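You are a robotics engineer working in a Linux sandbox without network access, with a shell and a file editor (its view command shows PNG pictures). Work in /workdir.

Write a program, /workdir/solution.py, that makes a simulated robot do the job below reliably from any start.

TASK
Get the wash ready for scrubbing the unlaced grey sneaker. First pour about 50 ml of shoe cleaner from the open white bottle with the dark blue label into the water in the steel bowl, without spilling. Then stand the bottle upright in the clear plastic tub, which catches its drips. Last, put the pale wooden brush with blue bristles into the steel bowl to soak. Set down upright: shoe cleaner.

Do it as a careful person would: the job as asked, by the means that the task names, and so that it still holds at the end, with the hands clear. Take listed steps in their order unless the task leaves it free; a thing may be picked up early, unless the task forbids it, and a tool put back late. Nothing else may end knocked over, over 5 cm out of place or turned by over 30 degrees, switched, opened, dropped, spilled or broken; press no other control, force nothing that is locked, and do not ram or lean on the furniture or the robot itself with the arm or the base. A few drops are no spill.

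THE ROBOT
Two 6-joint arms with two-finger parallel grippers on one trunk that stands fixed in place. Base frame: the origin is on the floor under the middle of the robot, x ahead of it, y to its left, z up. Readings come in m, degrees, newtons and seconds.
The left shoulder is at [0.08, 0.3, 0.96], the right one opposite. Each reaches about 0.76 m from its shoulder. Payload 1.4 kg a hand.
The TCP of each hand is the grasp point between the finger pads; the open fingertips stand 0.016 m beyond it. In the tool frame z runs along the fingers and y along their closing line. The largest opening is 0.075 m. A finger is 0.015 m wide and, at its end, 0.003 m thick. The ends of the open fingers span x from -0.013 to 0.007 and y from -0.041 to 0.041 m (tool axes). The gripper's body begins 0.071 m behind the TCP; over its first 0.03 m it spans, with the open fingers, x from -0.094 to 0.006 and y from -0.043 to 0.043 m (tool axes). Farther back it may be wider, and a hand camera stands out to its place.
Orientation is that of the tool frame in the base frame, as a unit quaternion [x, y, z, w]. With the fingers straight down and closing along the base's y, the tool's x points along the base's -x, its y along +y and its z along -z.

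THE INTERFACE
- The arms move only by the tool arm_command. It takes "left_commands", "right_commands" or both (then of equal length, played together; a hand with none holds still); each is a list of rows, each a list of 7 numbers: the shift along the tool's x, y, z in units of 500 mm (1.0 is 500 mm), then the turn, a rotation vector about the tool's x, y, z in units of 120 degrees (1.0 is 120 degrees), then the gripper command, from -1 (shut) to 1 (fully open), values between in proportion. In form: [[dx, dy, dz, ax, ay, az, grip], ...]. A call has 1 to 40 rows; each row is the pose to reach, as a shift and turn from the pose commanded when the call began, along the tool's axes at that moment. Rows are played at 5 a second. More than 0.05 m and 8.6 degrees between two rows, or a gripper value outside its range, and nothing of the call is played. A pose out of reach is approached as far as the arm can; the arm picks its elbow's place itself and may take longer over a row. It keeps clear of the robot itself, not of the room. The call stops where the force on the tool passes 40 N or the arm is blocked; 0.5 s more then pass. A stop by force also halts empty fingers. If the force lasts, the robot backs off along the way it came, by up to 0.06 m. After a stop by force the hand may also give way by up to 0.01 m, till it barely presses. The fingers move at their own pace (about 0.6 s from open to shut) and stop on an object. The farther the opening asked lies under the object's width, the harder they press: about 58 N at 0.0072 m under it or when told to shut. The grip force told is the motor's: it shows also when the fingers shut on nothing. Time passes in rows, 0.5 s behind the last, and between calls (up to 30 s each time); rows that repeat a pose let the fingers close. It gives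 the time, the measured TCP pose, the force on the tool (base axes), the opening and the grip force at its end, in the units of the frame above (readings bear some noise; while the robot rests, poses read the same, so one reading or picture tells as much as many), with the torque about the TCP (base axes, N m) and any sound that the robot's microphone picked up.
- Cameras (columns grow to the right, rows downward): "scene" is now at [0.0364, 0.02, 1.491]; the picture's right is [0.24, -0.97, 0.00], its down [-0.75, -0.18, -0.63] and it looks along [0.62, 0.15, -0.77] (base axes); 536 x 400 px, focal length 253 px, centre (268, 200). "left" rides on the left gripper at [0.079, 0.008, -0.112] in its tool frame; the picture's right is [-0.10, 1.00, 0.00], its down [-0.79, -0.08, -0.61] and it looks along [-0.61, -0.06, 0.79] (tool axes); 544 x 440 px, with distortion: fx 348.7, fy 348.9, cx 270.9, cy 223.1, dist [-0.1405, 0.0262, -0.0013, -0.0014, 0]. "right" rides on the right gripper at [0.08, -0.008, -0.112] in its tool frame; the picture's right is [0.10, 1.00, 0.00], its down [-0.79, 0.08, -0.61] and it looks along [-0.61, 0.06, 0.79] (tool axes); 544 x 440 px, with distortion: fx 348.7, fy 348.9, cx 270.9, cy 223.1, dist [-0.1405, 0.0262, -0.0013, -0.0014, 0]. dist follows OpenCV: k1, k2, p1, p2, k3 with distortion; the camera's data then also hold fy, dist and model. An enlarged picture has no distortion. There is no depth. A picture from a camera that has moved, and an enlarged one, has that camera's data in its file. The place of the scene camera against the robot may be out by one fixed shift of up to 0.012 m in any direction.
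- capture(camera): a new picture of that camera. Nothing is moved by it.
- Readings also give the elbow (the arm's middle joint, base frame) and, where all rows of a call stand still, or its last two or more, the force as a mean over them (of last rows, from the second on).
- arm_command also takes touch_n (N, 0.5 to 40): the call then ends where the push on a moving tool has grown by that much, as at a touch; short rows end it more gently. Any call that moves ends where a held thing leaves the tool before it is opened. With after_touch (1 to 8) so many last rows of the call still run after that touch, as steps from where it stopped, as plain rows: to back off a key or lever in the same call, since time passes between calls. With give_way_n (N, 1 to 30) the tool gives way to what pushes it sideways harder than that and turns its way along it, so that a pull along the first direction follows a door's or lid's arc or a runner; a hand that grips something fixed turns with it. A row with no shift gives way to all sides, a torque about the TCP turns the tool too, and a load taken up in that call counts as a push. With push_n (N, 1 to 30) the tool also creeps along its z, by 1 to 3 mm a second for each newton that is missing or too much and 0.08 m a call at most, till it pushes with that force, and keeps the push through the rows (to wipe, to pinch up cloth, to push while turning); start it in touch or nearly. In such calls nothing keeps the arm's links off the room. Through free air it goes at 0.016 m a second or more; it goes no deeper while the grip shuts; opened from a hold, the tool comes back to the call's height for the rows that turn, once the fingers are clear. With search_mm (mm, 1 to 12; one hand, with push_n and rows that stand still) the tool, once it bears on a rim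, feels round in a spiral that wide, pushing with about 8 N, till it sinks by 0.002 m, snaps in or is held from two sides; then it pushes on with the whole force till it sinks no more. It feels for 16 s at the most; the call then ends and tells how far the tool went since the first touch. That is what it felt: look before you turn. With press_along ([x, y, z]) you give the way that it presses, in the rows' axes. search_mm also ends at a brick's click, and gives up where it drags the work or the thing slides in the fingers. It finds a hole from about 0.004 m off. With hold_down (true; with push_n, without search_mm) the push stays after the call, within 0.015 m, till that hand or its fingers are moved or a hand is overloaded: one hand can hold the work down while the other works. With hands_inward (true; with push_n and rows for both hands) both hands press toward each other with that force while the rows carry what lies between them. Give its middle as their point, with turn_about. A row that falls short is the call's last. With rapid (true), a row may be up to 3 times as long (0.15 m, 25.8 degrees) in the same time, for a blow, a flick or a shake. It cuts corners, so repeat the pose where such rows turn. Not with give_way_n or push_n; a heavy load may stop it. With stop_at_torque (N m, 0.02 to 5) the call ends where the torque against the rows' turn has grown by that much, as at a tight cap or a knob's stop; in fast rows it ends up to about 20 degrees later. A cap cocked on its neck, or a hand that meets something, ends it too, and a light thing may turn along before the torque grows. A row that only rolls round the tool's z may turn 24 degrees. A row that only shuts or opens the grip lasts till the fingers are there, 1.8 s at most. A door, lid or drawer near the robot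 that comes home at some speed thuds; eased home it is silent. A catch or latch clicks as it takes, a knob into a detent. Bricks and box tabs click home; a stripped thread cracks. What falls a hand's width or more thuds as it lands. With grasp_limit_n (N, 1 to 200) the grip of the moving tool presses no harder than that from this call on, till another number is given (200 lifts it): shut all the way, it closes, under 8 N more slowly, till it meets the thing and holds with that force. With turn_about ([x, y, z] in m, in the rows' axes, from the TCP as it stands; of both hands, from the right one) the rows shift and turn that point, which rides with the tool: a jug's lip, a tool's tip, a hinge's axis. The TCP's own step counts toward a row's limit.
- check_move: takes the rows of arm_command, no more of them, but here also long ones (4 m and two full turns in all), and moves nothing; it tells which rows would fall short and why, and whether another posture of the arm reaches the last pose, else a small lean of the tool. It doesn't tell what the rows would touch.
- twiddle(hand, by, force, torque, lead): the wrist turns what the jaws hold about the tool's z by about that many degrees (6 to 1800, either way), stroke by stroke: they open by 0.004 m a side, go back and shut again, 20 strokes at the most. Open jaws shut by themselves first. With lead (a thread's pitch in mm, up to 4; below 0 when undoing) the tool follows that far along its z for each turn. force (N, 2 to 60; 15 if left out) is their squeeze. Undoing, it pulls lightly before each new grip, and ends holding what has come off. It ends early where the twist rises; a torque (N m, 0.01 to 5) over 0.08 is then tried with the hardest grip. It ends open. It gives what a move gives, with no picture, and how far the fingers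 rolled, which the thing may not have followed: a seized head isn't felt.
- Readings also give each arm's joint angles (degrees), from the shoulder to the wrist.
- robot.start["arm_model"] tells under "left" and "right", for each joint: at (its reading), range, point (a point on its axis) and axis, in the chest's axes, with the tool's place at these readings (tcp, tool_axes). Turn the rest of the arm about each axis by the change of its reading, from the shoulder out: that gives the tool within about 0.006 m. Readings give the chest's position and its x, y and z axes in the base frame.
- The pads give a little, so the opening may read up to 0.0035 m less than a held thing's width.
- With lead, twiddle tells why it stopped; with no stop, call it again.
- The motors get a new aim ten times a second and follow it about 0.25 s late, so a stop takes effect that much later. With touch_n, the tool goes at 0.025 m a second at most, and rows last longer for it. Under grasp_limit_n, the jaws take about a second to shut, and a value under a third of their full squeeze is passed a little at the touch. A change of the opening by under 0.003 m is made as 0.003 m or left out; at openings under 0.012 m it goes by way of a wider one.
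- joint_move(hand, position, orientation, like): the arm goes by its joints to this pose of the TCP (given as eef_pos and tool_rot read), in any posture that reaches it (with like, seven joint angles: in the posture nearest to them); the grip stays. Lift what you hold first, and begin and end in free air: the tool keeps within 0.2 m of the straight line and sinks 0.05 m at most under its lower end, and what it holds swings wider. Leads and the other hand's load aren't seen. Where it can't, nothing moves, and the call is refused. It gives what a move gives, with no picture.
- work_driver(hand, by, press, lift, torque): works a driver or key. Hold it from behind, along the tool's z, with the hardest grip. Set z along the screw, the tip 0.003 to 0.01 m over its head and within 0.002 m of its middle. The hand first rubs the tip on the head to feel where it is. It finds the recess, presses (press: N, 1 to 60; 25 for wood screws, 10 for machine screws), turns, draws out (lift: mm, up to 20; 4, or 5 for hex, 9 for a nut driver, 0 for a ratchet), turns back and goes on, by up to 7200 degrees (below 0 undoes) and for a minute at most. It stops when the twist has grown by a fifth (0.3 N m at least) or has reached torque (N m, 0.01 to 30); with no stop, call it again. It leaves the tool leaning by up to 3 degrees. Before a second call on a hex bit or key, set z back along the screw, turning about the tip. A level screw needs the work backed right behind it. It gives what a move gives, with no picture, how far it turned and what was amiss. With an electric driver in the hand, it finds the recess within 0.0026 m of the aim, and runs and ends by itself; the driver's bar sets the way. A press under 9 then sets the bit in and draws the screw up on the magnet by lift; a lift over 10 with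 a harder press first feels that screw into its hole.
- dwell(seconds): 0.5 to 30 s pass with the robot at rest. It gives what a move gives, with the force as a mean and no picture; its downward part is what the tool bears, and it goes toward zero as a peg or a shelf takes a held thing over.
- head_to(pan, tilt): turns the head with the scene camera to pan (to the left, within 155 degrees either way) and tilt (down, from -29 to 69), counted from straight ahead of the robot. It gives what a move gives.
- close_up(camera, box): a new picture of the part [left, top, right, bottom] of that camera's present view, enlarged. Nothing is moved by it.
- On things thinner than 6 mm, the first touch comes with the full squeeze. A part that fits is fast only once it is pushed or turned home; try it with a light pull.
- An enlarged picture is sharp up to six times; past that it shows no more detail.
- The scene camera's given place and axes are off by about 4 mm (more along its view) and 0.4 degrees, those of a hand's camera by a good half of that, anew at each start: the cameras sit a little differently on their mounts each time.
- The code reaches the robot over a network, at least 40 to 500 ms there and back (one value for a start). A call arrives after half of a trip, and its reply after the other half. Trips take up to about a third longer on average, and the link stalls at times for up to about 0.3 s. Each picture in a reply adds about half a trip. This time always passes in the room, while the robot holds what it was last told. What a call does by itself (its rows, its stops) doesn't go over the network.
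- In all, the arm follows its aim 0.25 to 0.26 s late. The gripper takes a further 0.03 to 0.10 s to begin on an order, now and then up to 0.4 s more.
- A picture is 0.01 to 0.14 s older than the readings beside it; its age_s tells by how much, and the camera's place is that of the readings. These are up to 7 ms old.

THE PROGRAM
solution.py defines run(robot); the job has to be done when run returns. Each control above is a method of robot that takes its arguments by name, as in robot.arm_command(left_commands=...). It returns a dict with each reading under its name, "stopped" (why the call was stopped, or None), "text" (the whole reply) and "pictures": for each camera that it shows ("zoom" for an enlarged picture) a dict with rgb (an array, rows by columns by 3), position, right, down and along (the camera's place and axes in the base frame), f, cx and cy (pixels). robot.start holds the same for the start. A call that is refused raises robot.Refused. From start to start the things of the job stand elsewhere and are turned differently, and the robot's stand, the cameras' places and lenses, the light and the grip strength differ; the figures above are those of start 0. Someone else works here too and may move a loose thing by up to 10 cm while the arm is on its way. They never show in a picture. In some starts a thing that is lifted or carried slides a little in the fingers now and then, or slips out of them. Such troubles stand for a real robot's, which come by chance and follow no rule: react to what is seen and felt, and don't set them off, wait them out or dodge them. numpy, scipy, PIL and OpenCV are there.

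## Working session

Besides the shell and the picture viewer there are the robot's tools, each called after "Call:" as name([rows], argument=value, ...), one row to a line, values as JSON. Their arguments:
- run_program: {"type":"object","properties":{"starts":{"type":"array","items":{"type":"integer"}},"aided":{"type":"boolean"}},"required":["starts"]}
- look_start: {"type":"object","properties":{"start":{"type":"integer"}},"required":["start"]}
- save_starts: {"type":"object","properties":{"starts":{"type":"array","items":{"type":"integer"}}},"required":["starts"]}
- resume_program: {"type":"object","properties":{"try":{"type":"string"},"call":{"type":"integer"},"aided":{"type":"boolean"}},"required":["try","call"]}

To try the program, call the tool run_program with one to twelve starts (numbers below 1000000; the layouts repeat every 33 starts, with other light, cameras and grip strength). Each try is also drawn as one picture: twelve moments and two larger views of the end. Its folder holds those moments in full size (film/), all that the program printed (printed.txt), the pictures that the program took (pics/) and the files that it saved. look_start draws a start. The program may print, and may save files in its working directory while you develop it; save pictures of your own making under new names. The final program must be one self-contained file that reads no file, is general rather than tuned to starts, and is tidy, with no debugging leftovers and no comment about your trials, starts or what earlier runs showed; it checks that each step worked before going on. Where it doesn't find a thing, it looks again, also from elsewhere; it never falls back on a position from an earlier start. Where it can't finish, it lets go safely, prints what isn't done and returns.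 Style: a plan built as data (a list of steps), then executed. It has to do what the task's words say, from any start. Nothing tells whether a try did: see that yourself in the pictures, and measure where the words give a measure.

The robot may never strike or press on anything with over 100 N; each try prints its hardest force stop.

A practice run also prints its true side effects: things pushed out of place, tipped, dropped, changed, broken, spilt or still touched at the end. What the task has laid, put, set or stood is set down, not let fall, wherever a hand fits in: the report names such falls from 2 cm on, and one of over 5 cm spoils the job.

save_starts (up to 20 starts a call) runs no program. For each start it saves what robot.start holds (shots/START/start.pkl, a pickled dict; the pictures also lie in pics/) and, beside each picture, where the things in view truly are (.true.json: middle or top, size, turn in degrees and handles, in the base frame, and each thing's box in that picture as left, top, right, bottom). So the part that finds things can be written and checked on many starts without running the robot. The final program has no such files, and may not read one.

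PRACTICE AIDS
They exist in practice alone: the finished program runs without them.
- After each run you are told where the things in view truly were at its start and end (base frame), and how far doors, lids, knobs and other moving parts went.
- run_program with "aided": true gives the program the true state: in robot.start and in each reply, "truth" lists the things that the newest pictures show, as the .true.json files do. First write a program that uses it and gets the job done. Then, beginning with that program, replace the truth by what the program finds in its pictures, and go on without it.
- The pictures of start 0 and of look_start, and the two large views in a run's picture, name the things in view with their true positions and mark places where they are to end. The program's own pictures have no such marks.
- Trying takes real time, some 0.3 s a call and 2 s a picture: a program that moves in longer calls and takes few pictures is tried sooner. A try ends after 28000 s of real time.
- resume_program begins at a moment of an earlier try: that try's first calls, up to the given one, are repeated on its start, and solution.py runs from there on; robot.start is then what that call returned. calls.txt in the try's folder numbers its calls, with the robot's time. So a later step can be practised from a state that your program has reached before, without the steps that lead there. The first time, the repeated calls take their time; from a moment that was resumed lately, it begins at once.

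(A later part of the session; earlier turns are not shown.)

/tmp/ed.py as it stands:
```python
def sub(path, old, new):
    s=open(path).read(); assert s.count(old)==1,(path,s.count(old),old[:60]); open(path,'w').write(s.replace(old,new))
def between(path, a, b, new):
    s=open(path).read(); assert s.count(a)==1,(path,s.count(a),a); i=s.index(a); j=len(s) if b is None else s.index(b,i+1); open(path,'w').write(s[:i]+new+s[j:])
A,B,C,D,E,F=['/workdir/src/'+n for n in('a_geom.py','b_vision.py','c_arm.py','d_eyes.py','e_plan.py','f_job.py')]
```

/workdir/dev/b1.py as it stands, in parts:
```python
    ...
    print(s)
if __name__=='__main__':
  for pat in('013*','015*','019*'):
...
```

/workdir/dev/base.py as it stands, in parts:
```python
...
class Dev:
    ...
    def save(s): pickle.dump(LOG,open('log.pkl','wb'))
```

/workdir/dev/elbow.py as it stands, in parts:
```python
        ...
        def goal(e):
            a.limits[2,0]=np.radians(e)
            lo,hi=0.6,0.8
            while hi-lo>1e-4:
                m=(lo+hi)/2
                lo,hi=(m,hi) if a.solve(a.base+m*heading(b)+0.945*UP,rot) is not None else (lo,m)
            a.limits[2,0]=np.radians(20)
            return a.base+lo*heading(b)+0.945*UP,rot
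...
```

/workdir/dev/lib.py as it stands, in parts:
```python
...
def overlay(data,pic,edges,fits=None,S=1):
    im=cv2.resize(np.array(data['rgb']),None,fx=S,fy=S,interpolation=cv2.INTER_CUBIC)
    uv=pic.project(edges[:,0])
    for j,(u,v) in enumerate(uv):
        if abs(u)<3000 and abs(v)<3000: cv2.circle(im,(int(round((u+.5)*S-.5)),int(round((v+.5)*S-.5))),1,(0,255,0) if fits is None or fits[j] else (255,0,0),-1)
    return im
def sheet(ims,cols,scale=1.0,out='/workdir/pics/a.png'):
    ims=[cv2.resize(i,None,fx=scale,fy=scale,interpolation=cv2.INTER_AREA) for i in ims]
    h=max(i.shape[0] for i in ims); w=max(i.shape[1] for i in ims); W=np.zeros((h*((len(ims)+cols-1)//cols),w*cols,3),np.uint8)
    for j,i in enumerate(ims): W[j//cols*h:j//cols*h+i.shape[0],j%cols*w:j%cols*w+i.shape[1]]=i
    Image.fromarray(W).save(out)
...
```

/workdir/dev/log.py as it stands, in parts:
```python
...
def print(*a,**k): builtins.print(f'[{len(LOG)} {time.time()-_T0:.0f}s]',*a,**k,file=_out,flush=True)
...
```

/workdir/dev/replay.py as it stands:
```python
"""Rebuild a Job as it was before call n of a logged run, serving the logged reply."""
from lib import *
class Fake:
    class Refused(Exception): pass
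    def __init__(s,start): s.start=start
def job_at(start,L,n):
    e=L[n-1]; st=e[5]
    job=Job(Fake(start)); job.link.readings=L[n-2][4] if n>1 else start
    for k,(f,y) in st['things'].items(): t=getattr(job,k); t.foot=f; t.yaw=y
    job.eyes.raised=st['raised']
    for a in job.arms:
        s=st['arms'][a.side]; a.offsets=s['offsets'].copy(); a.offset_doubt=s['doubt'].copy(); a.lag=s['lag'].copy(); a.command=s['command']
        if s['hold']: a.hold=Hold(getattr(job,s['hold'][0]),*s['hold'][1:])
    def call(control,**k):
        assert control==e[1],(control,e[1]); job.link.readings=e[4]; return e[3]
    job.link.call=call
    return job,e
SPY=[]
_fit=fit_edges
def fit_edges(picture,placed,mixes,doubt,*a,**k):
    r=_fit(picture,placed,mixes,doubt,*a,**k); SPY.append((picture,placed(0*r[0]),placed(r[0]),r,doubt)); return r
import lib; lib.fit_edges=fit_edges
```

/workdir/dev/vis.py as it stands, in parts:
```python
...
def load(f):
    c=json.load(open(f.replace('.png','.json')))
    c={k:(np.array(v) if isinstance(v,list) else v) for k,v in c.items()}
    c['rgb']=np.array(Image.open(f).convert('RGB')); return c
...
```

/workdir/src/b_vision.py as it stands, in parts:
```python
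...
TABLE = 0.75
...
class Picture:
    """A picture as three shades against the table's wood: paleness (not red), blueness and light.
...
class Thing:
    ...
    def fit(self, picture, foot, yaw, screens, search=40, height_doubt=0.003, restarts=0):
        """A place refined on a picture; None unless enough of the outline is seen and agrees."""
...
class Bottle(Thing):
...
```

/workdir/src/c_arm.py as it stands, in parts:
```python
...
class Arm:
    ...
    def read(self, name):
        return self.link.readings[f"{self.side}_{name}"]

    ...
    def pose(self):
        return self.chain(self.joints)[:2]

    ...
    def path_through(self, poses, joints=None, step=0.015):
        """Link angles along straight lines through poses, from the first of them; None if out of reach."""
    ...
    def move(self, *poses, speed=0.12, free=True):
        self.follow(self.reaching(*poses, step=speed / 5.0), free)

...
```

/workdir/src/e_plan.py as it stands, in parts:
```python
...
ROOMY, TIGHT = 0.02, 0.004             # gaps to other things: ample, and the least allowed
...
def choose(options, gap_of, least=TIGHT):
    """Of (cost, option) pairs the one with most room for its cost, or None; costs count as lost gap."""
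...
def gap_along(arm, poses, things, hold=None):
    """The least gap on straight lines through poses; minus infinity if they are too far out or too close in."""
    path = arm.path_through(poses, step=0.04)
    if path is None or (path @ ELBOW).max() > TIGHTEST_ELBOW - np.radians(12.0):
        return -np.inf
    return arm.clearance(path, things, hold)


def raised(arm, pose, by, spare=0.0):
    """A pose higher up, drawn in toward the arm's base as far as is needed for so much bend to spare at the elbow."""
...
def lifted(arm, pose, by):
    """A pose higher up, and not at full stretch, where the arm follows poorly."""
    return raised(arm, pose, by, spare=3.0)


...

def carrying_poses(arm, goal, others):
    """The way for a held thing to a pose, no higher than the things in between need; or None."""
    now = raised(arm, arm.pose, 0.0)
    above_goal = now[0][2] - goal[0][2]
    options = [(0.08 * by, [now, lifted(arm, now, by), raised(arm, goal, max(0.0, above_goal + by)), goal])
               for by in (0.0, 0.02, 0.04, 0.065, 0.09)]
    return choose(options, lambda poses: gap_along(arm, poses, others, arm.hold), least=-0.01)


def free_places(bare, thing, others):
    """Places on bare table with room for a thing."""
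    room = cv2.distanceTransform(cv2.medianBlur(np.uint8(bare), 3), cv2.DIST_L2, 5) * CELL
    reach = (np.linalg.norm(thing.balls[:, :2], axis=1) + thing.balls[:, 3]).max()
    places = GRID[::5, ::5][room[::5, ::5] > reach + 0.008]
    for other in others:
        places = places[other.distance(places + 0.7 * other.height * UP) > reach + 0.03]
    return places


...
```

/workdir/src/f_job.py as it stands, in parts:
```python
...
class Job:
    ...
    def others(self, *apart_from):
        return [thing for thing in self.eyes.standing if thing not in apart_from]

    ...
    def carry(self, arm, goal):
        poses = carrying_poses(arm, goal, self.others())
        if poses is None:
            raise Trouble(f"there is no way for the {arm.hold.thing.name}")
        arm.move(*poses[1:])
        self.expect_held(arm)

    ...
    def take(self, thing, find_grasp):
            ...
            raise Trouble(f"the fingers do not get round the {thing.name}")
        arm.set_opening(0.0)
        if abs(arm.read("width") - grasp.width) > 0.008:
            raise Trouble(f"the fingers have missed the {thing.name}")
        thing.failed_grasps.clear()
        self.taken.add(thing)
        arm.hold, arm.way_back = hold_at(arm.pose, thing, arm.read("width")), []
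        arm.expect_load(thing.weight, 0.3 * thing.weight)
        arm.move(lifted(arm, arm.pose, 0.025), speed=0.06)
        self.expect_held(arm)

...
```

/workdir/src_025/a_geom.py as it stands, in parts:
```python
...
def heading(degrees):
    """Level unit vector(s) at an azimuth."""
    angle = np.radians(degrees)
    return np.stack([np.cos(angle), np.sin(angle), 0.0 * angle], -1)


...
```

Call:
run_program(starts=[99,100,103,104,106,107,108,111,113,119,126,130])

```text
start 99: the program ran to its end; ended at 298 s after 152 calls; force stops 0; side effects: none; picture: runs/028_start99/film.png
truly, at the start (base frame, m): shoe cleaner bottle middle [0.728, 0.037, 0.844], turned -22.0 degrees; steel bowl middle [0.573, 0.153, 0.793], turned 46.0 degrees; plastic tub middle [0.709, -0.17, 0.77], turned 20.0 degrees; wooden block brush middle [0.549, -0.031, 0.772], turned 154.0 degrees; shoelace middle [0.501, 0.479, 0.752]; unlaced sneaker middle [0.684, 0.35, 0.814], turned 157.0 degrees
truly, at the end (base frame, m): shoe cleaner bottle middle [0.706, -0.169, 0.848], turned -61.0 degrees; steel bowl middle [0.573, 0.153, 0.793], turned 46.0 degrees; plastic tub middle [0.709, -0.17, 0.77], turned 20.0 degrees; wooden block brush middle [0.577, 0.156, 0.801], turned 164.0 degrees; shoelace middle [0.501, 0.479, 0.752]; unlaced sneaker middle [0.684, 0.35, 0.814], turned 157.0 degrees
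Done: about 50 ml poured, the bottle is in the tub, the brush is in the bowl.

start 100: the program ran to its end; ended at 349 s after 159 calls; force stops 0; side effects: none; picture: runs/028_start100/film.png
truly, at the start (base frame, m): shoe cleaner bottle middle [0.795, 0.111, 0.844], turned 151.0 degrees; steel bowl middle [0.574, 0.187, 0.793], turned -125.0 degrees; plastic tub middle [0.723, -0.182, 0.77], turned -118.0 degrees; wooden block brush middle [0.514, 0.037, 0.772], turned 138.0 degrees; shoelace middle [0.571, 0.479, 0.752]; unlaced sneaker middle [0.754, 0.35, 0.814], turned 157.0 degrees
truly, at the end (base frame, m): shoe cleaner bottle middle [0.725, -0.183, 0.848], turned 122.0 degrees; steel bowl middle [0.574, 0.187, 0.793], turned -125.0 degrees; plastic tub middle [0.723, -0.182, 0.77], turned -118.0 degrees; wooden block brush middle [0.58, 0.189, 0.801], turned 142.0 degrees; shoelace middle [0.571, 0.479, 0.752]
Done: about 51 ml poured, the bottle is in the tub, the brush is in the bowl.

start 103: the program ran to its end; ended at 387 s after 159 calls; force stops 0; side effects: none; picture: runs/028_start103/film.png
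truly, at the start (base frame, m): shoe cleaner bottle middle [0.765, 0.048, 0.844], turned -128.0 degrees; steel bowl middle [0.566, 0.136, 0.793], turned 132.0 degrees; plastic tub middle [0.688, -0.163, 0.77], turned 160.0 degrees; wooden block brush middle [0.443, -0.043, 0.772], turned 113.0 degrees; shoelace middle [0.536, 0.443, 0.752]; unlaced sneaker middle [0.719, 0.314, 0.814], turned 157.0 degrees
truly, at the end (base frame, m): shoe cleaner bottle middle [0.692, -0.162, 0.848], turned -142.0 degrees; steel bowl middle [0.566, 0.136, 0.793], turned 132.0 degrees; plastic tub middle [0.688, -0.163, 0.77], turned 160.0 degrees; wooden block brush middle [0.572, 0.141, 0.801], turned 163.0 degrees; shoelace middle [0.536, 0.443, 0.752]
Done: about 49 ml poured, the bottle is in the tub, the brush is in the bowl.

start 104: the program ran to its end; ended at 310 s after 143 calls; force stops 0; side effects: none; picture: runs/028_start104/film.png
truly, at the start (base frame, m): shoe cleaner bottle middle [0.684, 0.082, 0.844], turned 125.0 degrees; steel bowl middle [0.515, 0.197, 0.793], turned -145.0 degrees; plastic tub middle [0.606, -0.148, 0.77], turned 56.0 degrees; wooden block brush middle [0.412, -0.018, 0.772], turned 172.0 degrees; shoelace middle [0.501, 0.479, 0.752]; unlaced sneaker middle [0.684, 0.35, 0.814], turned 157.0 degrees
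truly, at the end (base frame, m): shoe cleaner bottle middle [0.603, -0.148, 0.848], turned 110.0 degrees; steel bowl middle [0.515, 0.197, 0.793], turned -145.0 degrees; plastic tub middle [0.606, -0.148, 0.77], turned 56.0 degrees; wooden block brush middle [0.514, 0.19, 0.801], turned 167.0 degrees; shoelace middle [0.501, 0.479, 0.752]; unlaced sneaker middle [0.684, 0.35, 0.814], turned 157.0 degrees
Done: about 49 ml poured, the bottle is in the tub, the brush is in the bowl.

start 106: the program ran to its end; ended at 340 s after 154 calls; force stops 0; side effects: none; picture: runs/028_start106/film.png
truly, at the start (base frame, m): shoe cleaner bottle middle [0.787, -0.093, 0.844], turned 0.0 degrees; steel bowl middle [0.564, 0.09, 0.793], turned 50.0 degrees; plastic tub middle [0.651, -0.185, 0.77], turned 92.0 degrees; wooden block brush middle [0.44, -0.034, 0.772], turned 86.0 degrees; shoelace middle [0.501, 0.408, 0.752]; unlaced sneaker middle [0.684, 0.279, 0.814], turned 157.0 degrees
truly, at the end (base frame, m): shoe cleaner bottle middle [0.655, -0.185, 0.848], turned -5.0 degrees; steel bowl middle [0.564, 0.09, 0.793], turned 50.0 degrees; plastic tub middle [0.651, -0.185, 0.77], turned 92.0 degrees; wooden block brush middle [0.566, 0.092, 0.801], turned 158.0 degrees; shoelace middle [0.501, 0.408, 0.752]; unlaced sneaker middle [0.684, 0.279, 0.814], turned 157.0 degrees
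Done: about 51 ml poured, the bottle is in the tub, the brush is in the bowl.

start 107: the program ran to its end; ended at 319 s after 166 calls; force stops 0; side effects: none; picture: runs/028_start107/film.png
truly, at the start (base frame, m): shoe cleaner bottle middle [0.738, -0.019, 0.844], turned 5.0 degrees; steel bowl middle [0.521, 0.185, 0.793], turned -126.0 degrees; plastic tub middle [0.642, -0.133, 0.77], turned 171.0 degrees; wooden block brush middle [0.424, 0.054, 0.772], turned -74.0 degrees; shoelace middle [0.501, 0.479, 0.752]; unlaced sneaker middle [0.684, 0.35, 0.814], turned 157.0 degrees
truly, at the end (base frame, m): shoe cleaner bottle middle [0.646, -0.132, 0.848], turned 28.0 degrees; steel bowl middle [0.521, 0.185, 0.793], turned -126.0 degrees; plastic tub middle [0.642, -0.133, 0.77], turned 171.0 degrees; wooden block brush middle [0.523, 0.184, 0.801], turned -14.0 degrees; shoelace middle [0.501, 0.479, 0.752]; unlaced sneaker middle [0.684, 0.35, 0.814], turned 157.0 degrees
Trouble while trying to pour the cleaner into the bowl: the right arm was stopped: stopped in row 9 (right hand): the held thing left the tool; the commanded pose is now the measured one.
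Trouble while trying to take the brush: the brush is not where it was.
Done: about 50 ml poured, the bottle is in the tub, the brush is in the bowl.

start 108: the program ran to its end; ended at 363 s after 159 calls; force stops 0; side effects: none; picture: runs/028_start108/film.png
truly, at the start (base frame, m): shoe cleaner bottle middle [0.677, 0.133, 0.844], turned -168.0 degrees; steel bowl middle [0.453, 0.244, 0.793], turned 48.0 degrees; plastic tub middle [0.643, -0.133, 0.77], turned 170.0 degrees; wooden block brush middle [0.533, 0.007, 0.772], turned -150.0 degrees; shoelace middle [0.465, 0.514, 0.752]; unlaced sneaker middle [0.648, 0.385, 0.814], turned 157.0 degrees; horsehair brush middle [0.826, 0.303, 0.771], turned 1.0 degrees
truly, at the end (base frame, m): shoe cleaner bottle middle [0.643, -0.133, 0.848], turned 177.0 degrees; steel bowl middle [0.453, 0.244, 0.793], turned 48.0 degrees; plastic tub middle [0.644, -0.133, 0.77], turned 170.0 degrees; wooden block brush middle [0.454, 0.248, 0.801], turned 173.0 degrees; shoelace middle [0.465, 0.514, 0.752]; unlaced sneaker middle [0.648, 0.385, 0.814], turned 157.0 degrees
Done: about 50 ml poured, the bottle is in the tub, the brush is in the bowl.

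start 111: the program ran to its end; ended at 369 s after 160 calls; force stops 0; side effects: none; picture: runs/028_start111/film.png
truly, at the start (base frame, m): shoe cleaner bottle middle [0.805, -0.109, 0.844], turned 140.0 degrees; steel bowl middle [0.524, 0.115, 0.793], turned 62.0 degrees; plastic tub middle [0.73, -0.22, 0.77], turned -49.0 degrees; wooden block brush middle [0.471, -0.144, 0.772], turned 31.0 degrees; shoelace middle [0.501, 0.408, 0.752]; unlaced sneaker middle [0.684, 0.279, 0.814], turned 157.0 degrees
truly, at the end (base frame, m): shoe cleaner bottle middle [0.728, -0.216, 0.848], turned 145.0 degrees; steel bowl middle [0.524, 0.115, 0.793], turned 62.0 degrees; plastic tub middle [0.73, -0.22, 0.77], turned -49.0 degrees; wooden block brush middle [0.529, 0.115, 0.801], turned 41.0 degrees; shoelace middle [0.501, 0.408, 0.752]; unlaced sneaker middle [0.684, 0.279, 0.814], turned 157.0 degrees
Done: about 50 ml poured, the bottle is in the tub, the brush is in the bowl.

start 113: the program ran to its end; ended at 378 s after 171 calls; force stops 0; side effects: none; picture: runs/028_start113/film.png
truly, at the start (base frame, m): shoe cleaner bottle middle [0.75, 0.127, 0.844], turned -145.0 degrees; steel bowl middle [0.535, 0.208, 0.793], turned -43.0 degrees; plastic tub middle [0.67, -0.069, 0.77], turned -119.0 degrees; wooden block brush middle [0.447, -0.001, 0.772], turned -14.0 degrees; shoelace middle [0.501, 0.479, 0.752]; unlaced sneaker middle [0.684, 0.35, 0.814], turned 157.0 degrees
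truly, at the end (base frame, m): shoe cleaner bottle middle [0.666, -0.07, 0.848], turned -177.0 degrees; steel bowl middle [0.535, 0.208, 0.793], turned -43.0 degrees; plastic tub middle [0.67, -0.069, 0.77], turned -119.0 degrees; wooden block brush middle [0.534, 0.205, 0.801], turned -10.0 degrees; shoelace middle [0.501, 0.479, 0.752]; unlaced sneaker middle [0.684, 0.35, 0.814], turned 157.0 degrees
Trouble while trying to pour the cleaner into the bowl: the right arm was stopped: stopped in row 5 (right hand): the held thing left the tool; the commanded pose is now the measured one.
Done: about 50 ml poured, the bottle is in the tub, the brush is in the bowl.

start 119: the program ran to its end; ended at 341 s after 193 calls; force stops 0; side effects: none; picture: runs/028_start119/film.png
truly, at the start (base frame, m): shoe cleaner bottle middle [0.675, -0.013, 0.844], turned 22.0 degrees; steel bowl middle [0.498, 0.117, 0.793], turned -145.0 degrees; plastic tub middle [0.708, -0.241, 0.77], turned -131.0 degrees; wooden block brush middle [0.544, -0.1, 0.772], turned 2.0 degrees; shoelace middle [0.501, 0.408, 0.752]; unlaced sneaker middle [0.684, 0.279, 0.814], turned 157.0 degrees
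truly, at the end (base frame, m): shoe cleaner bottle middle [0.714, -0.243, 0.848], turned 22.0 degrees; steel bowl middle [0.498, 0.117, 0.793], turned -145.0 degrees; plastic tub middle [0.708, -0.241, 0.77], turned -131.0 degrees; wooden block brush middle [0.503, 0.112, 0.801], turned -23.0 degrees; shoelace middle [0.501, 0.408, 0.752]; unlaced sneaker middle [0.684, 0.279, 0.814], turned 157.0 degrees
Trouble while trying to stand the bottle in the tub: the shoe cleaner bottle is not to be seen.
Done: about 52 ml poured, the bottle is in the tub, the brush is in the bowl.

start 126: the program ran to its end; ended at 980 s after 550 calls; force stops 0; side effects: spilled 403 ml or g; something was spilt; picture: runs/028_start126/film.png
truly, at the start (base frame, m): shoe cleaner bottle middle [0.755, -0.03, 0.844], turned -162.0 degrees; steel bowl middle [0.487, 0.227, 0.793], turned 46.0 degrees; plastic tub middle [0.629, -0.15, 0.77], turned -147.0 degrees; wooden block brush middle [0.576, 0.019, 0.772], turned 123.0 degrees; shoelace middle [0.501, 0.479, 0.752]; unlaced sneaker middle [0.684, 0.35, 0.814], turned 157.0 degrees
truly, at the end (base frame, m): shoe cleaner bottle middle [0.63, -0.15, 0.848], turned -154.0 degrees; steel bowl middle [0.461, 0.242, 0.793], turned 35.0 degrees; plastic tub middle [0.63, -0.15, 0.77], turned -147.0 degrees; wooden block brush middle [0.534, 0.164, 0.772], turned -153.0 degrees; shoelace middle [0.501, 0.479, 0.752]; unlaced sneaker middle [0.684, 0.35, 0.814], turned 157.0 degrees
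Trouble while trying to take the brush: the fingers have missed the brush.
Trouble while trying to put the brush into the bowl: the steel bowl has been moved.
Trouble while trying to put the brush into the bowl: the steel bowl is not to be seen.
Trouble while trying to put the brush into the bowl: the steel bowl is not to be seen.
Trouble while trying to put the brush into the bowl: the steel bowl is not to be seen.
Trouble while trying to put the brush into the bowl: the steel bowl is not to be seen.
Trouble while trying to put the brush into the bowl: the steel bowl is not to be seen.
Trouble while trying to put the brush into the bowl: the steel bowl is not to be seen.
Trouble while trying to put the brush into the bowl: the steel bowl is not to be seen.
Trouble while trying to put the brush into the bowl: the steel bowl is not to be seen.
Trouble while trying to put the brush into the bowl: the steel bowl is not to be seen.
Trouble while trying to put the brush into the bowl: the steel bowl is not to be seen.
Trouble while trying to put the brush into the bowl: the steel bowl is not to be seen.
Trouble while trying to put the brush into the bowl: the steel bowl is not to be seen.
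Trouble while trying to put the brush into the bowl: the steel bowl is not to be seen.
Trouble while trying to put the brush into the bowl: the steel bowl is not to be seen.
Trouble while trying to put the brush into the bowl: the steel bowl is not to be seen.
Trouble while trying to put the brush into the bowl: the steel bowl is not to be seen.
Trouble while trying to put the brush into the bowl: the steel bowl is not to be seen.
Trouble while trying to put the brush into the bowl: the steel bowl is not to be seen.
Not done: put the brush into the bowl; leave the bottle standing in the tub.

start 130: the program ran to its end; ended at 367 s after 181 calls; force stops 0; side effects: none; picture: runs/028_start130/film.png
truly, at the start (base frame, m): shoe cleaner bottle middle [0.772, 0.024, 0.844], turned 132.0 degrees; steel bowl middle [0.58, 0.113, 0.793], turned -45.0 degrees; plastic tub middle [0.746, -0.221, 0.77], turned 172.0 degrees; wooden block brush middle [0.587, -0.139, 0.772], turned 105.0 degrees; shoelace middle [0.536, 0.443, 0.752]; unlaced sneaker middle [0.719, 0.314, 0.814], turned 157.0 degrees
truly, at the end (base frame, m): shoe cleaner bottle middle [0.75, -0.222, 0.848], turned 121.0 degrees; steel bowl middle [0.58, 0.113, 0.793], turned -45.0 degrees; plastic tub middle [0.746, -0.221, 0.77], turned 173.0 degrees; wooden block brush middle [0.589, 0.114, 0.801], turned 38.0 degrees; shoelace middle [0.536, 0.443, 0.752]
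Trouble while trying to put the brush into the bowl: the right arm was stopped: stopped in row 12 (right hand): the held thing left the tool; the commanded pose is now the measured one.
Done: about 51 ml poured, the bottle is in the tub, the brush is in the bowl.
```

View /workdir/runs/028_start126/film.png

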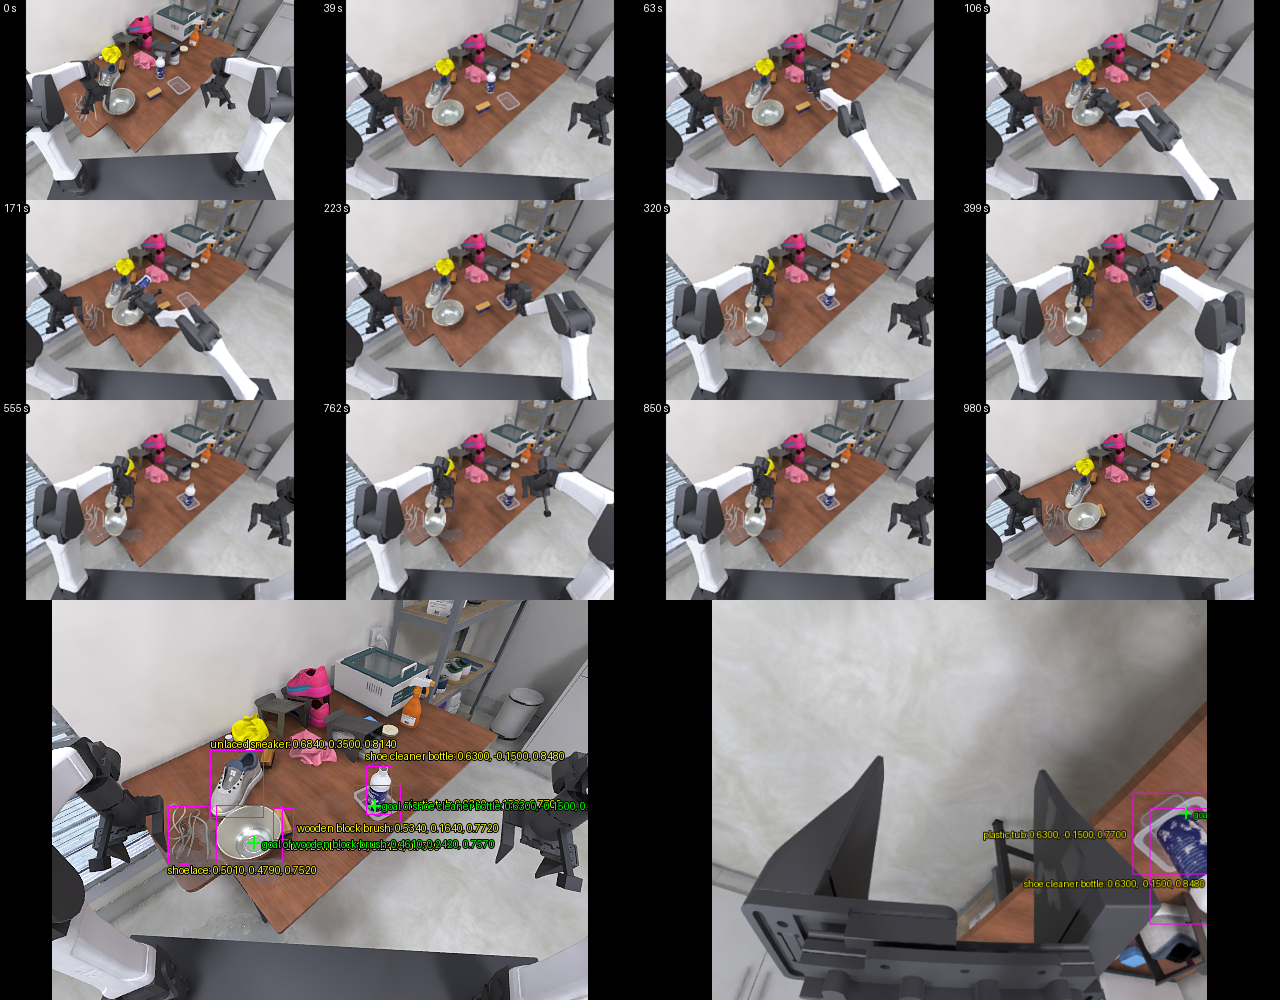

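```bash
cd /workdir; cp solution.py /tmp/solution_028.py; sed -n 105,165p runs/028_start126/calls.txt | tr '\n' ';'; ls runs/028_start126/pics | grep -v json | sed -n 55,100p | tr '\n' ' '; ls runs/028_start126/film
```

```text
105 222.6 s arm_command;106 225.1 s arm_command;107 227.1 s arm_command;108 231.6 s arm_command;109 239.2 s arm_command;110 239.5 s close_up;111 239.9 s close_up;112 249.3 s arm_command;113 249.6 s close_up;114 250.1 s close_up;115 250.5 s close_up;116 250.9 s close_up;117 253.9 s arm_command;118 254.2 s capture;119 258.1 s arm_command;120 259.9 s arm_command;121 264.1 s arm_command;122 264.4 s capture;123 269.2 s arm_command;124 271.4 s arm_command;125 273.7 s arm_command;126 278.3 s arm_command;127 283.3 s arm_command;128 283.6 s close_up;129 284.2 s close_up;130 291.4 s arm_command;131 291.7 s close_up;132 294.8 s arm_command;133 295.0 s capture;134 298.5 s arm_command;135 302.5 s arm_command;136 302.7 s capture;137 307.2 s arm_command;138 308.9 s arm_command;139 311.1 s arm_command;140 313.3 s arm_command;141 313.6 s capture;142 314.4 s close_up;143 320.1 s arm_command;144 320.4 s close_up;145 320.9 s close_up;146 321.4 s close_up;147 321.8 s close_up;148 322.3 s close_up;149 322.8 s close_up;150 323.3 s close_up;151 323.7 s close_up;152 328.3 s arm_command;153 328.6 s capture;154 333.1 s arm_command;155 333.4 s close_up;156 333.9 s close_up;157 334.3 s close_up;158 338.3 s arm_command;159 338.6 s capture;160 342.5 s arm_command;161 342.8 s close_up;162 343.3 s close_up;163 343.8 s close_up;164 349.8 s arm_command;165 350.0 s capture;114_zoom.png 116_zoom.png 118_zoom.png 122_right.png 123_zoom.png 125_zoom.png 126_right.png 127_zoom.png 136_zoom.png 137_zoom.png 139_zoom.png 140_zoom.png 141_zoom.png 142_zoom.png 145_left.png 149_left.png 156_zoom.png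 158_zoom.png 160_zoom.png 162_left.png 166_left.png 171_left.png 172_zoom.png 175_zoom.png 176_zoom.png 177_zoom.png 178_zoom.png 179_zoom.png 180_zoom.png 181_zoom.png 182_zoom.png 184_right.png 186_zoom.png 187_zoom.png 188_zoom.png 191_right.png 193_zoom.png 194_zoom.png 195_zoom.png 197_right.png 199_zoom.png 201_zoom.png 202_zoom.png 203_zoom.png 204_zoom.png 205_zoom.png 00_0s.png
01_39s.png
02_63s.png
03_106s.png
04_171s.png
05_223s.png
06_320s.png
07_399s.png
08_555s.png
09_762s.png
10_850s.png
11_980s.png
```

```bash
cd /workdir && python3 - <<'E'
from PIL import Image
n=['142_zoom','145_left','149_left','158_zoom','160_zoom','162_left','166_left','171_left','172_zoom','175_zoom','176_zoom']
W=Image.new('RGB',(4*400,3*320))
for i,k in enumerate(n):
    im=Image.open(f'runs/028_start126/pics/{k}.png').convert('RGB'); im.thumbnail((400,320)); W.paste(im,(i%4*400,i//4*320))
im=Image.open('runs/028_start126/film/06_320s.png').convert('RGB'); w,h=im.size; im=im.crop((int(w*.15),int(h*.2),int(w*.65),int(h*.75))); im=im.resize((400,320)); W.paste(im,(1200,640))
W.save('pics/a.png')
E
```

```text
(no output)
```

View /workdir/pics/a.png

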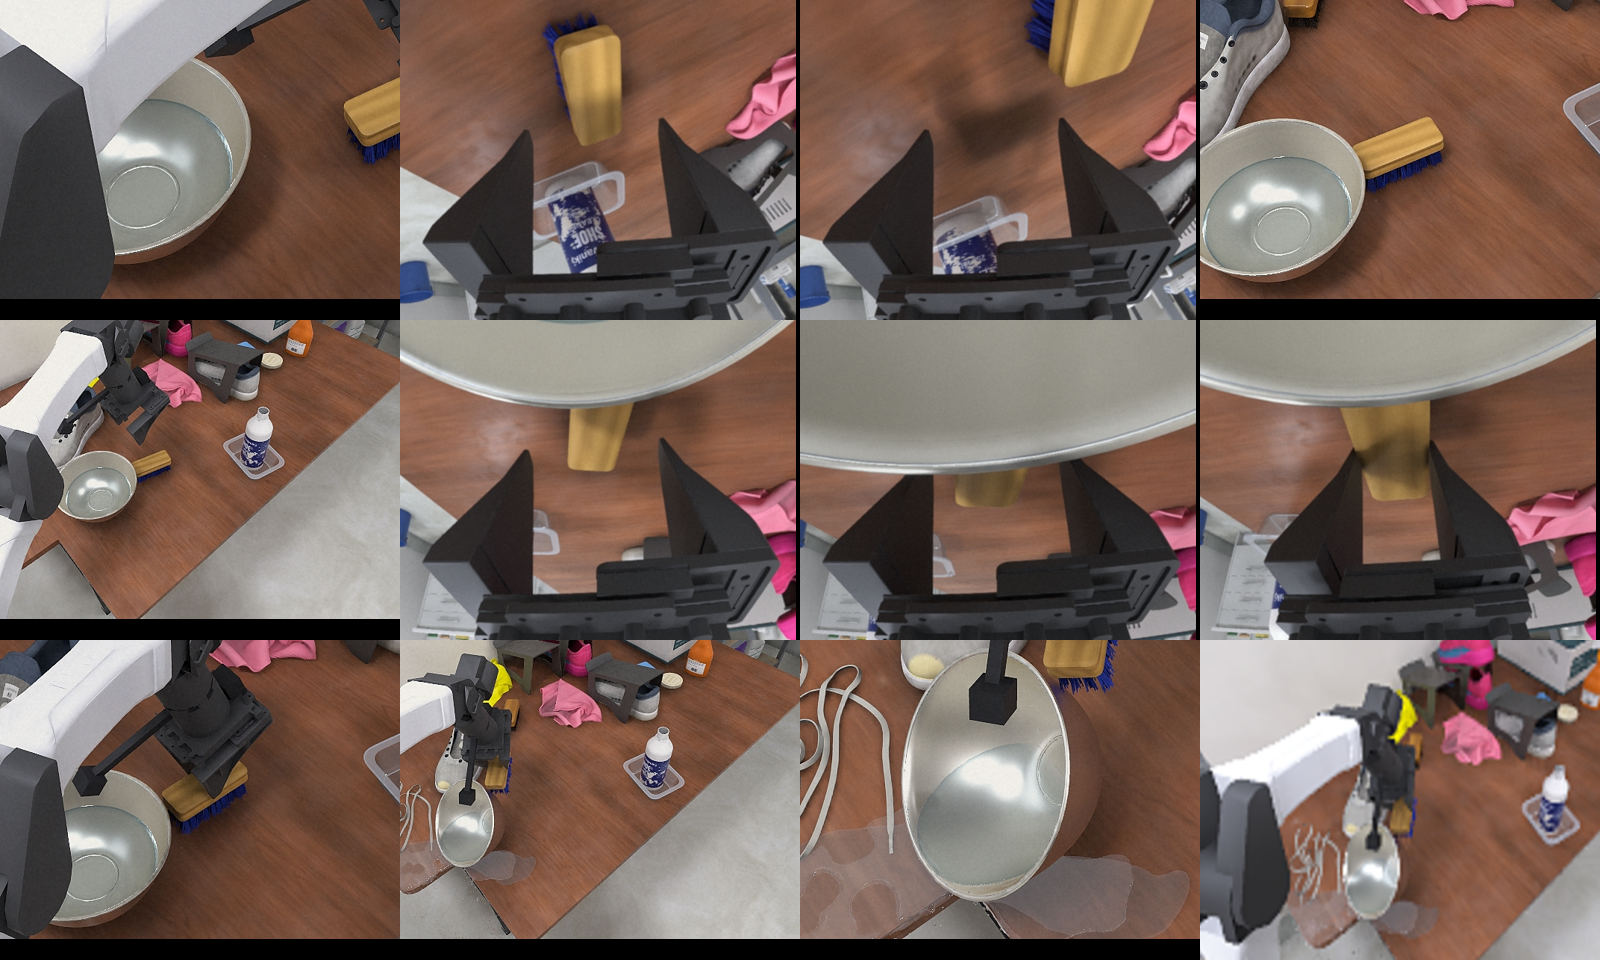

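```bash
cd /workdir && python3 - <<'E'
exec(open('/tmp/ed.py').read())
sub(E,"    path = arm.path_through(poses, step=0.04)\n","    path = arm.path_through(poses, step=0.015 if hold else 0.04)\n")
between(E,'def carrying_poses','def free_places','''def in_the_open(arm, others, by):
    """A pose so much higher, and as far aside as the held thing needs to get out from under the others."""
    def gap(pose):
        halfway = raised(arm, ((tcp + pose[0]) / 2, rot), 0.0)
        return gap_along(arm, [halfway, pose, lifted(arm, pose, 0.08)], others, arm.hold)

    tcp, rot = arm.pose
    straight = lifted(arm, (tcp, rot), by)
    if gap(straight) > 0.01:
        return straight
    options = [(0.003 + 0.1 * aside, lifted(arm, (tcp + aside * heading(angle), rot), by))
               for aside, angle in product((0.015, 0.03, 0.045), range(0, 360, 30))]
    return choose([(0.0, straight)] + options, gap, least=-ROOMY) or straight


def carrying_poses(arm, goal, others):
    """The way for a held thing to a pose, no higher than the things in between need; or None."""
    start = in_the_open(arm, others, 0.0)
    above_goal = start[0][2] - goal[0][2]
    options = [(0.08 * by, [start, lifted(arm, start, by), raised(arm, goal, max(0.0, above_goal + by)), goal])
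               for by in (0.0, 0.02, 0.04, 0.065, 0.09, 0.12)]
    return choose(options, lambda poses: gap_along(arm, poses, others, arm.hold), least=0.0)


''')
sub(F,"        arm.move(*poses[1:])\n","        arm.move(*poses)\n")
sub(F,"        arm.move(lifted(arm, arm.pose, 0.025), speed=0.06)\n","        arm.move(in_the_open(arm, self.others(), 0.025), speed=0.06)\n")
E
cat runs/028_start119/calls.txt | sed -n 100,165p | tr '\n' ';'; ls runs/028_start119/pics | grep -v json | tail -52 | tr '\n' ' '; cat kin.py | head -40
```

```text
100 185.3 s dwell;101 185.4 s close_up;102 187.9 s arm_command;103 192.5 s arm_command;104 192.6 s capture;105 193.0 s close_up;106 199.3 s arm_command;107 199.4 s close_up;108 199.7 s capture;109 200.2 s close_up;110 202.0 s arm_command;111 205.0 s arm_command;112 207.5 s arm_command;113 209.3 s arm_command;114 213.5 s arm_command;115 219.8 s arm_command;116 219.9 s close_up;117 220.1 s close_up;118 220.4 s close_up;119 220.6 s close_up;120 225.6 s arm_command;121 225.7 s capture;122 230.4 s arm_command;123 230.6 s close_up;124 230.8 s close_up;125 231.0 s close_up;126 236.8 s arm_command;127 236.8 s capture;128 242.6 s arm_command;129 242.7 s close_up;130 242.9 s close_up;131 243.0 s close_up;132 246.8 s arm_command;133 246.9 s capture;134 250.5 s arm_command;135 250.7 s close_up;136 250.9 s close_up;137 251.1 s close_up;138 255.5 s arm_command;139 255.6 s capture;140 259.8 s arm_command;141 260.0 s close_up;142 260.2 s close_up;143 260.4 s close_up;144 264.1 s arm_command;145 264.2 s capture;146 267.9 s arm_command;147 268.1 s close_up;148 268.2 s close_up;149 268.4 s close_up;150 274.1 s arm_command;151 274.2 s capture;152 280.0 s arm_command;153 280.2 s close_up;154 280.4 s close_up;155 280.6 s close_up;156 280.8 s close_up;157 281.0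 s close_up;158 281.2 s close_up;159 281.4 s close_up;160 286.2 s arm_command;161 286.3 s capture;162 291.0 s arm_command;163 291.1 s close_up;164 291.3 s close_up;165 291.5 s close_up;140_zoom.png 141_zoom.png 142_zoom.png 143_zoom.png 145_left.png 147_zoom.png 148_zoom.png 149_zoom.png 152_left.png 154_zoom.png 155_zoom.png 156_zoom.png 158_left.png 161_zoom.png 162_zoom.png 163_zoom.png 165_right.png 167_zoom.png 168_zoom.png 169_zoom.png 172_right.png 174_zoom.png 175_zoom.png 176_zoom.png 178_right.png 181_zoom.png 182_zoom.png 183_zoom.png 184_zoom.png 185_zoom.png 186_zoom.png 187_zoom.png 189_left.png 191_zoom.png 192_zoom.png 193_zoom.png 196_zoom.png 197_zoom.png 198_zoom.png 199_zoom.png 201_left.png 204_left.png 208_left.png 209_zoom.png 211_zoom.png 212_left.png 213_zoom.png 220_zoom.png 221_zoom.png 222_zoom.png 223_zoom.png 224_zoom.png import numpy as np, pickle, json
from scipy.spatial.transform import Rotation as Rot
def rot(ax,a):
    x,y,z=ax; c,s=np.cos(a),np.sin(a); C=1-c
    return np.array([[c+x*x*C,x*y*C-z*s,x*z*C+y*s],[y*x*C+z*s,c+y*y*C,y*z*C-x*s],[z*x*C-y*s,z*y*C+x*s,c+z*z*C]])
J=[0,1,3,4,5,6]
class Kin:
    def __init__(s,start,hand):
        m=start['arm_model'][hand]; c=np.array(start['chest position'])
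        s.q0=np.radians(np.array(m['at'])[J]); s.lim=np.radians(np.array(m['range'])[J])
        s.pt=np.array(m['point'])[J]+c; s.ax=np.array(m['axis'])[J]; s.ax/=np.linalg.norm(s.ax,axis=1)[:,None]
        s.p0=np.array(m['tcp'])+c; s.R0=Rot.from_matrix(np.array(m['tool_axes']).T).as_matrix()
    def fk(s,q):
        R=np.eye(3);t=np.zeros(3);P=[];A=[]
        for i in range(6):
            P.append(R@s.pt[i]+t);A.append(R@s.ax[i])
            Ri=rot(s.ax[i],q[i]-s.q0[i]); t=t+R@(s.pt[i]-Ri@s.pt[i]); R=R@Ri
        return R@s.p0+t,R@s.R0,np.array(P),np.array(A)
    def ik(s,p,R,q=None,n=60):
        q=s.q0.copy() if q is None else q.copy()
        for _ in range(n):
            pp,RR,P,A=s.fk(q)
            e=np.r_[p-pp,0.3*Rot.from_matrix(R@RR.T).as_rotvec()]
            if np.abs(e).max()<1e-4: return q,0
            Jm=np.vstack([np.cross(A,pp-P).T,0.3*A.T])
            dq=Jm.T@np.linalg.solve(Jm@Jm.T+1e-5*np.eye(6),e)
            dq*=min(1,0.4/np.abs(dq).max())
            q=np.clip(q+dq,s.lim[:,0],s.lim[:,1])
        return q,np.linalg.norm(e)
def tool(az,pitch):
    az,pitch=np.radians([az,pitch])
    z=np.array([np.cos(az)*np.cos(pitch),np.sin(az)*np.cos(pitch),-np.sin(pitch)]); y=np.array([-np.sin(az),np.cos(az),0])
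    return np.c_[np.cross(y,z),y,z]
def layout(i):
    t=json.load(open(f'/workdir/shots/{i}/pics/000_scene.true.json'))
    d={x['name']:x for x in t['things']}
    return {k:d[n] for k,n in dict(bottle='shoe cleaner bottle',bowl='steel bowl',tub='plastic tub',brush='wooden block brush',shoe='unlaced sneaker').items()}
def start(i): return pickle.load(open(f'/workdir/shots/{i}/start.pkl','rb'))
```

```bash
cd /workdir && ls runs/028_start119/pics | grep -v json | tail -72 | head -22 | tr '\n' ' '; python3 - <<'E'
from PIL import Image
import glob
fs=sorted(glob.glob('runs/028_start119/pics/*.png'))
i=[k for k,f in enumerate(fs) if '145_left' in f][0]
sel=fs[i-4:i+4]+[f for f in fs if any(t in f for t in('181_','182_','183_','184_'))]
W=Image.new('RGB',(4*380,3*300))
for i,f in enumerate(sel):
    im=Image.open(f).convert('RGB'); im.thumbnail((380,300)); W.paste(im,(i%4*380,i//4*300))
W.save('pics/a.png'); print(sel)
E
```

```text
090_zoom.png 092_zoom.png 094_zoom.png 097_zoom.png 099_zoom.png 101_zoom.png 104_zoom.png 106_zoom.png 108_zoom.png 111_zoom.png 113_zoom.png 115_zoom.png 118_zoom.png 120_zoom.png 122_zoom.png 126_right.png 127_zoom.png 129_zoom.png 130_right.png 131_zoom.png 140_zoom.png 141_zoom.png ['runs/028_start119/pics/140_zoom.png', 'runs/028_start119/pics/141_zoom.png', 'runs/028_start119/pics/142_zoom.png', 'runs/028_start119/pics/143_zoom.png', 'runs/028_start119/pics/145_left.png', 'runs/028_start119/pics/147_zoom.png', 'runs/028_start119/pics/148_zoom.png', 'runs/028_start119/pics/149_zoom.png', 'runs/028_start119/pics/181_zoom.png', 'runs/028_start119/pics/182_zoom.png', 'runs/028_start119/pics/183_zoom.png', 'runs/028_start119/pics/184_zoom.png']
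```

View /workdir/pics/a.png

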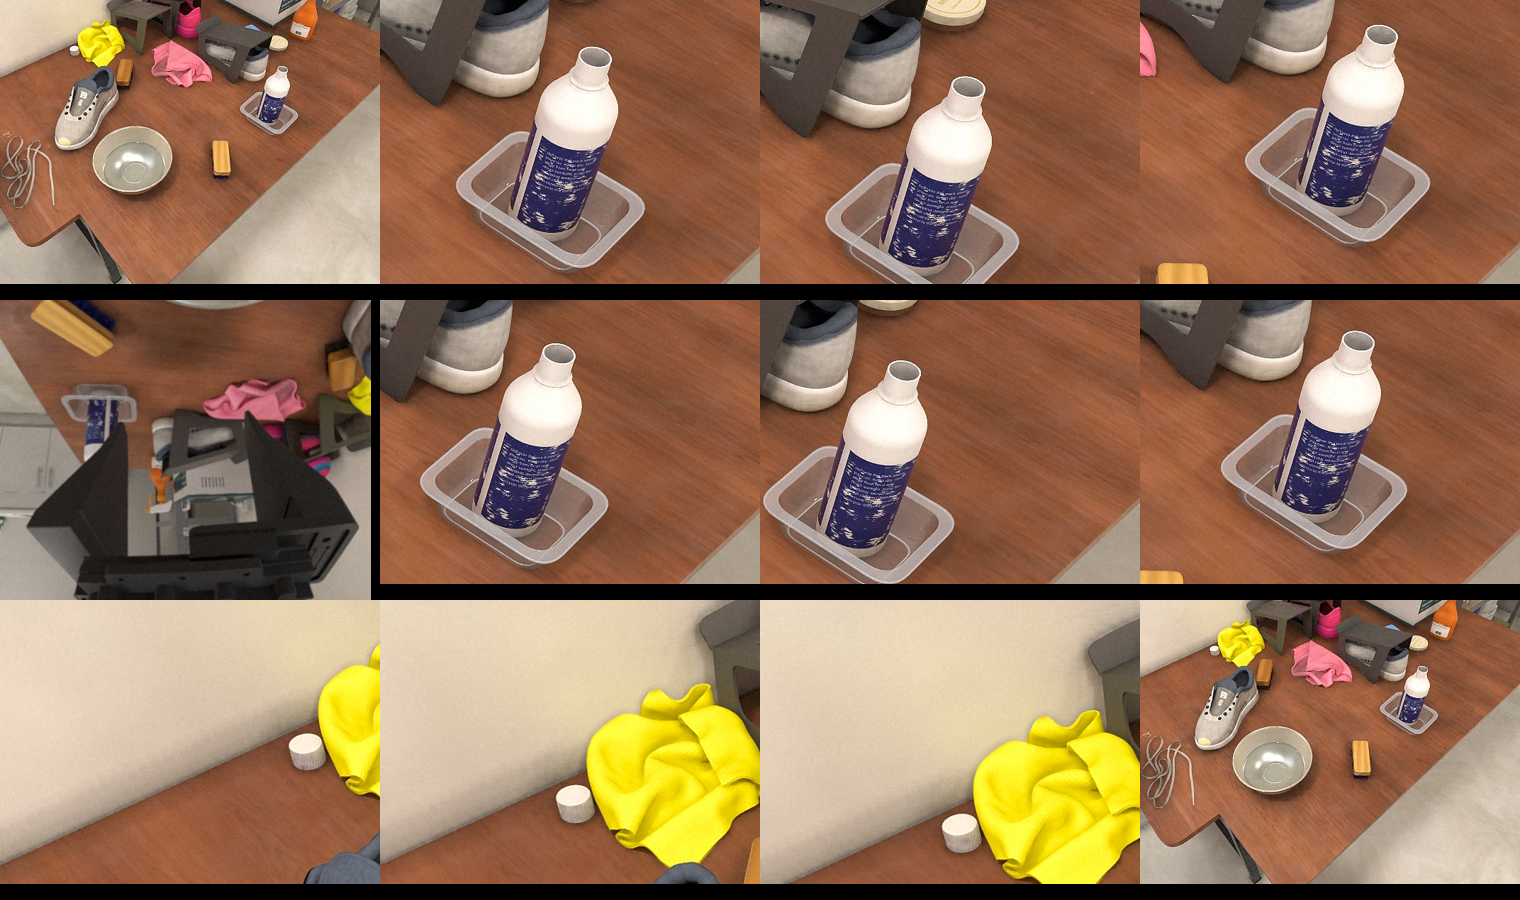

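```bash
cd /workdir/dev && cat data.py | head -30; cat > v4.py <<'E'
from replay import *
import json
def loadpic(f):
    d=json.load(open(f.replace('.png','.json'))); d={k:(np.array(v) if isinstance(v,list) else v) for k,v in d.items()}
    d['rgb']=np.array(Image.open(f).convert('RGB')); return d
if __name__=='__main__':
    ims=[]
    print(json.load(open('/workdir/runs/028_start119/pics/141_zoom.json')))
    for n in (141,142,143,147,149,185):
        d=loadpic(f'/workdir/runs/028_start119/pics/{n}_zoom.png'); p=Picture(d,np.zeros(3)); b=Bottle(); SPY.clear()
        r=b.fit(p,np.array([0.714,-0.243,TABLE]),0.0,np.array([[0,0,0,0.001]]))
        f=SPY[-1][3]; print(n,r,f.fits.sum(),f.seen.sum())
        ims.append(overlay(d,p,SPY[-1][2],f.fits))
    sheet(ims,3,0.9)
E
python3 v4.py
```

```text
import pickle,glob,numpy as np
np.set_printoptions(precision=3,suppress=True,linewidth=200)
NAMES=dict(bottle='shoe cleaner bottle',bowl='steel bowl',tub='plastic tub',brush='wooden block brush',shoe='unlaced sneaker')
def runs(pat):
    for d in sorted(glob.glob('/workdir/runs/'+pat),key=lambda d:(d.split('_start')[0],int(d.split('start')[-1]))):
        try: s,L=pickle.load(open(d+'/log.pkl','rb'))
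        except FileNotFoundError: continue
        yield int(d.split('start')[-1]),s,L
def truth(r):
    t={x['name']:x for x in r.get('truth',[])}
    return {k:t[n] for k,n in NAMES.items() if n in t}
{'position': [0.0394, 0.0044, 1.4919], 'right': [0.0521, -0.9986, 0.0], 'down': [-0.7656, -0.0399, -0.6421], 'along': [0.6413, 0.0334, -0.7666], 'f': 1534.6, 'cx': -213.3, 'cy': 340.9, 'age_s': 0.046}
141 Place(foot=array([ 0.702, -0.244,  0.752]), yaw=np.float64(-3.2315441104027225e-12), share=np.float64(0.5588235294117647)) 76 136
142 Place(foot=array([ 0.702, -0.244,  0.752]), yaw=np.float64(1.970364896769518e-11), share=np.float64(0.5661764705882353)) 77 136
143 Place(foot=array([ 0.702, -0.244,  0.752]), yaw=np.float64(-1.3088247865132633e-11), share=np.float64(0.5955882352941176)) 81 136
147 Place(foot=array([ 0.702, -0.244,  0.752]), yaw=np.float64(3.5301772864445392e-12), share=np.float64(0.5882352941176471)) 80 136
149 Place(foot=array([ 0.702, -0.244,  0.752]), yaw=np.float64(3.770540507223948e-12), share=np.float64(0.5735294117647058)) 78 136
185 Place(foot=array([ 0.702, -0.244,  0.752]), yaw=np.float64(7.1514855406120636e-12), share=np.float64(0.6029411764705882)) 82 136
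```

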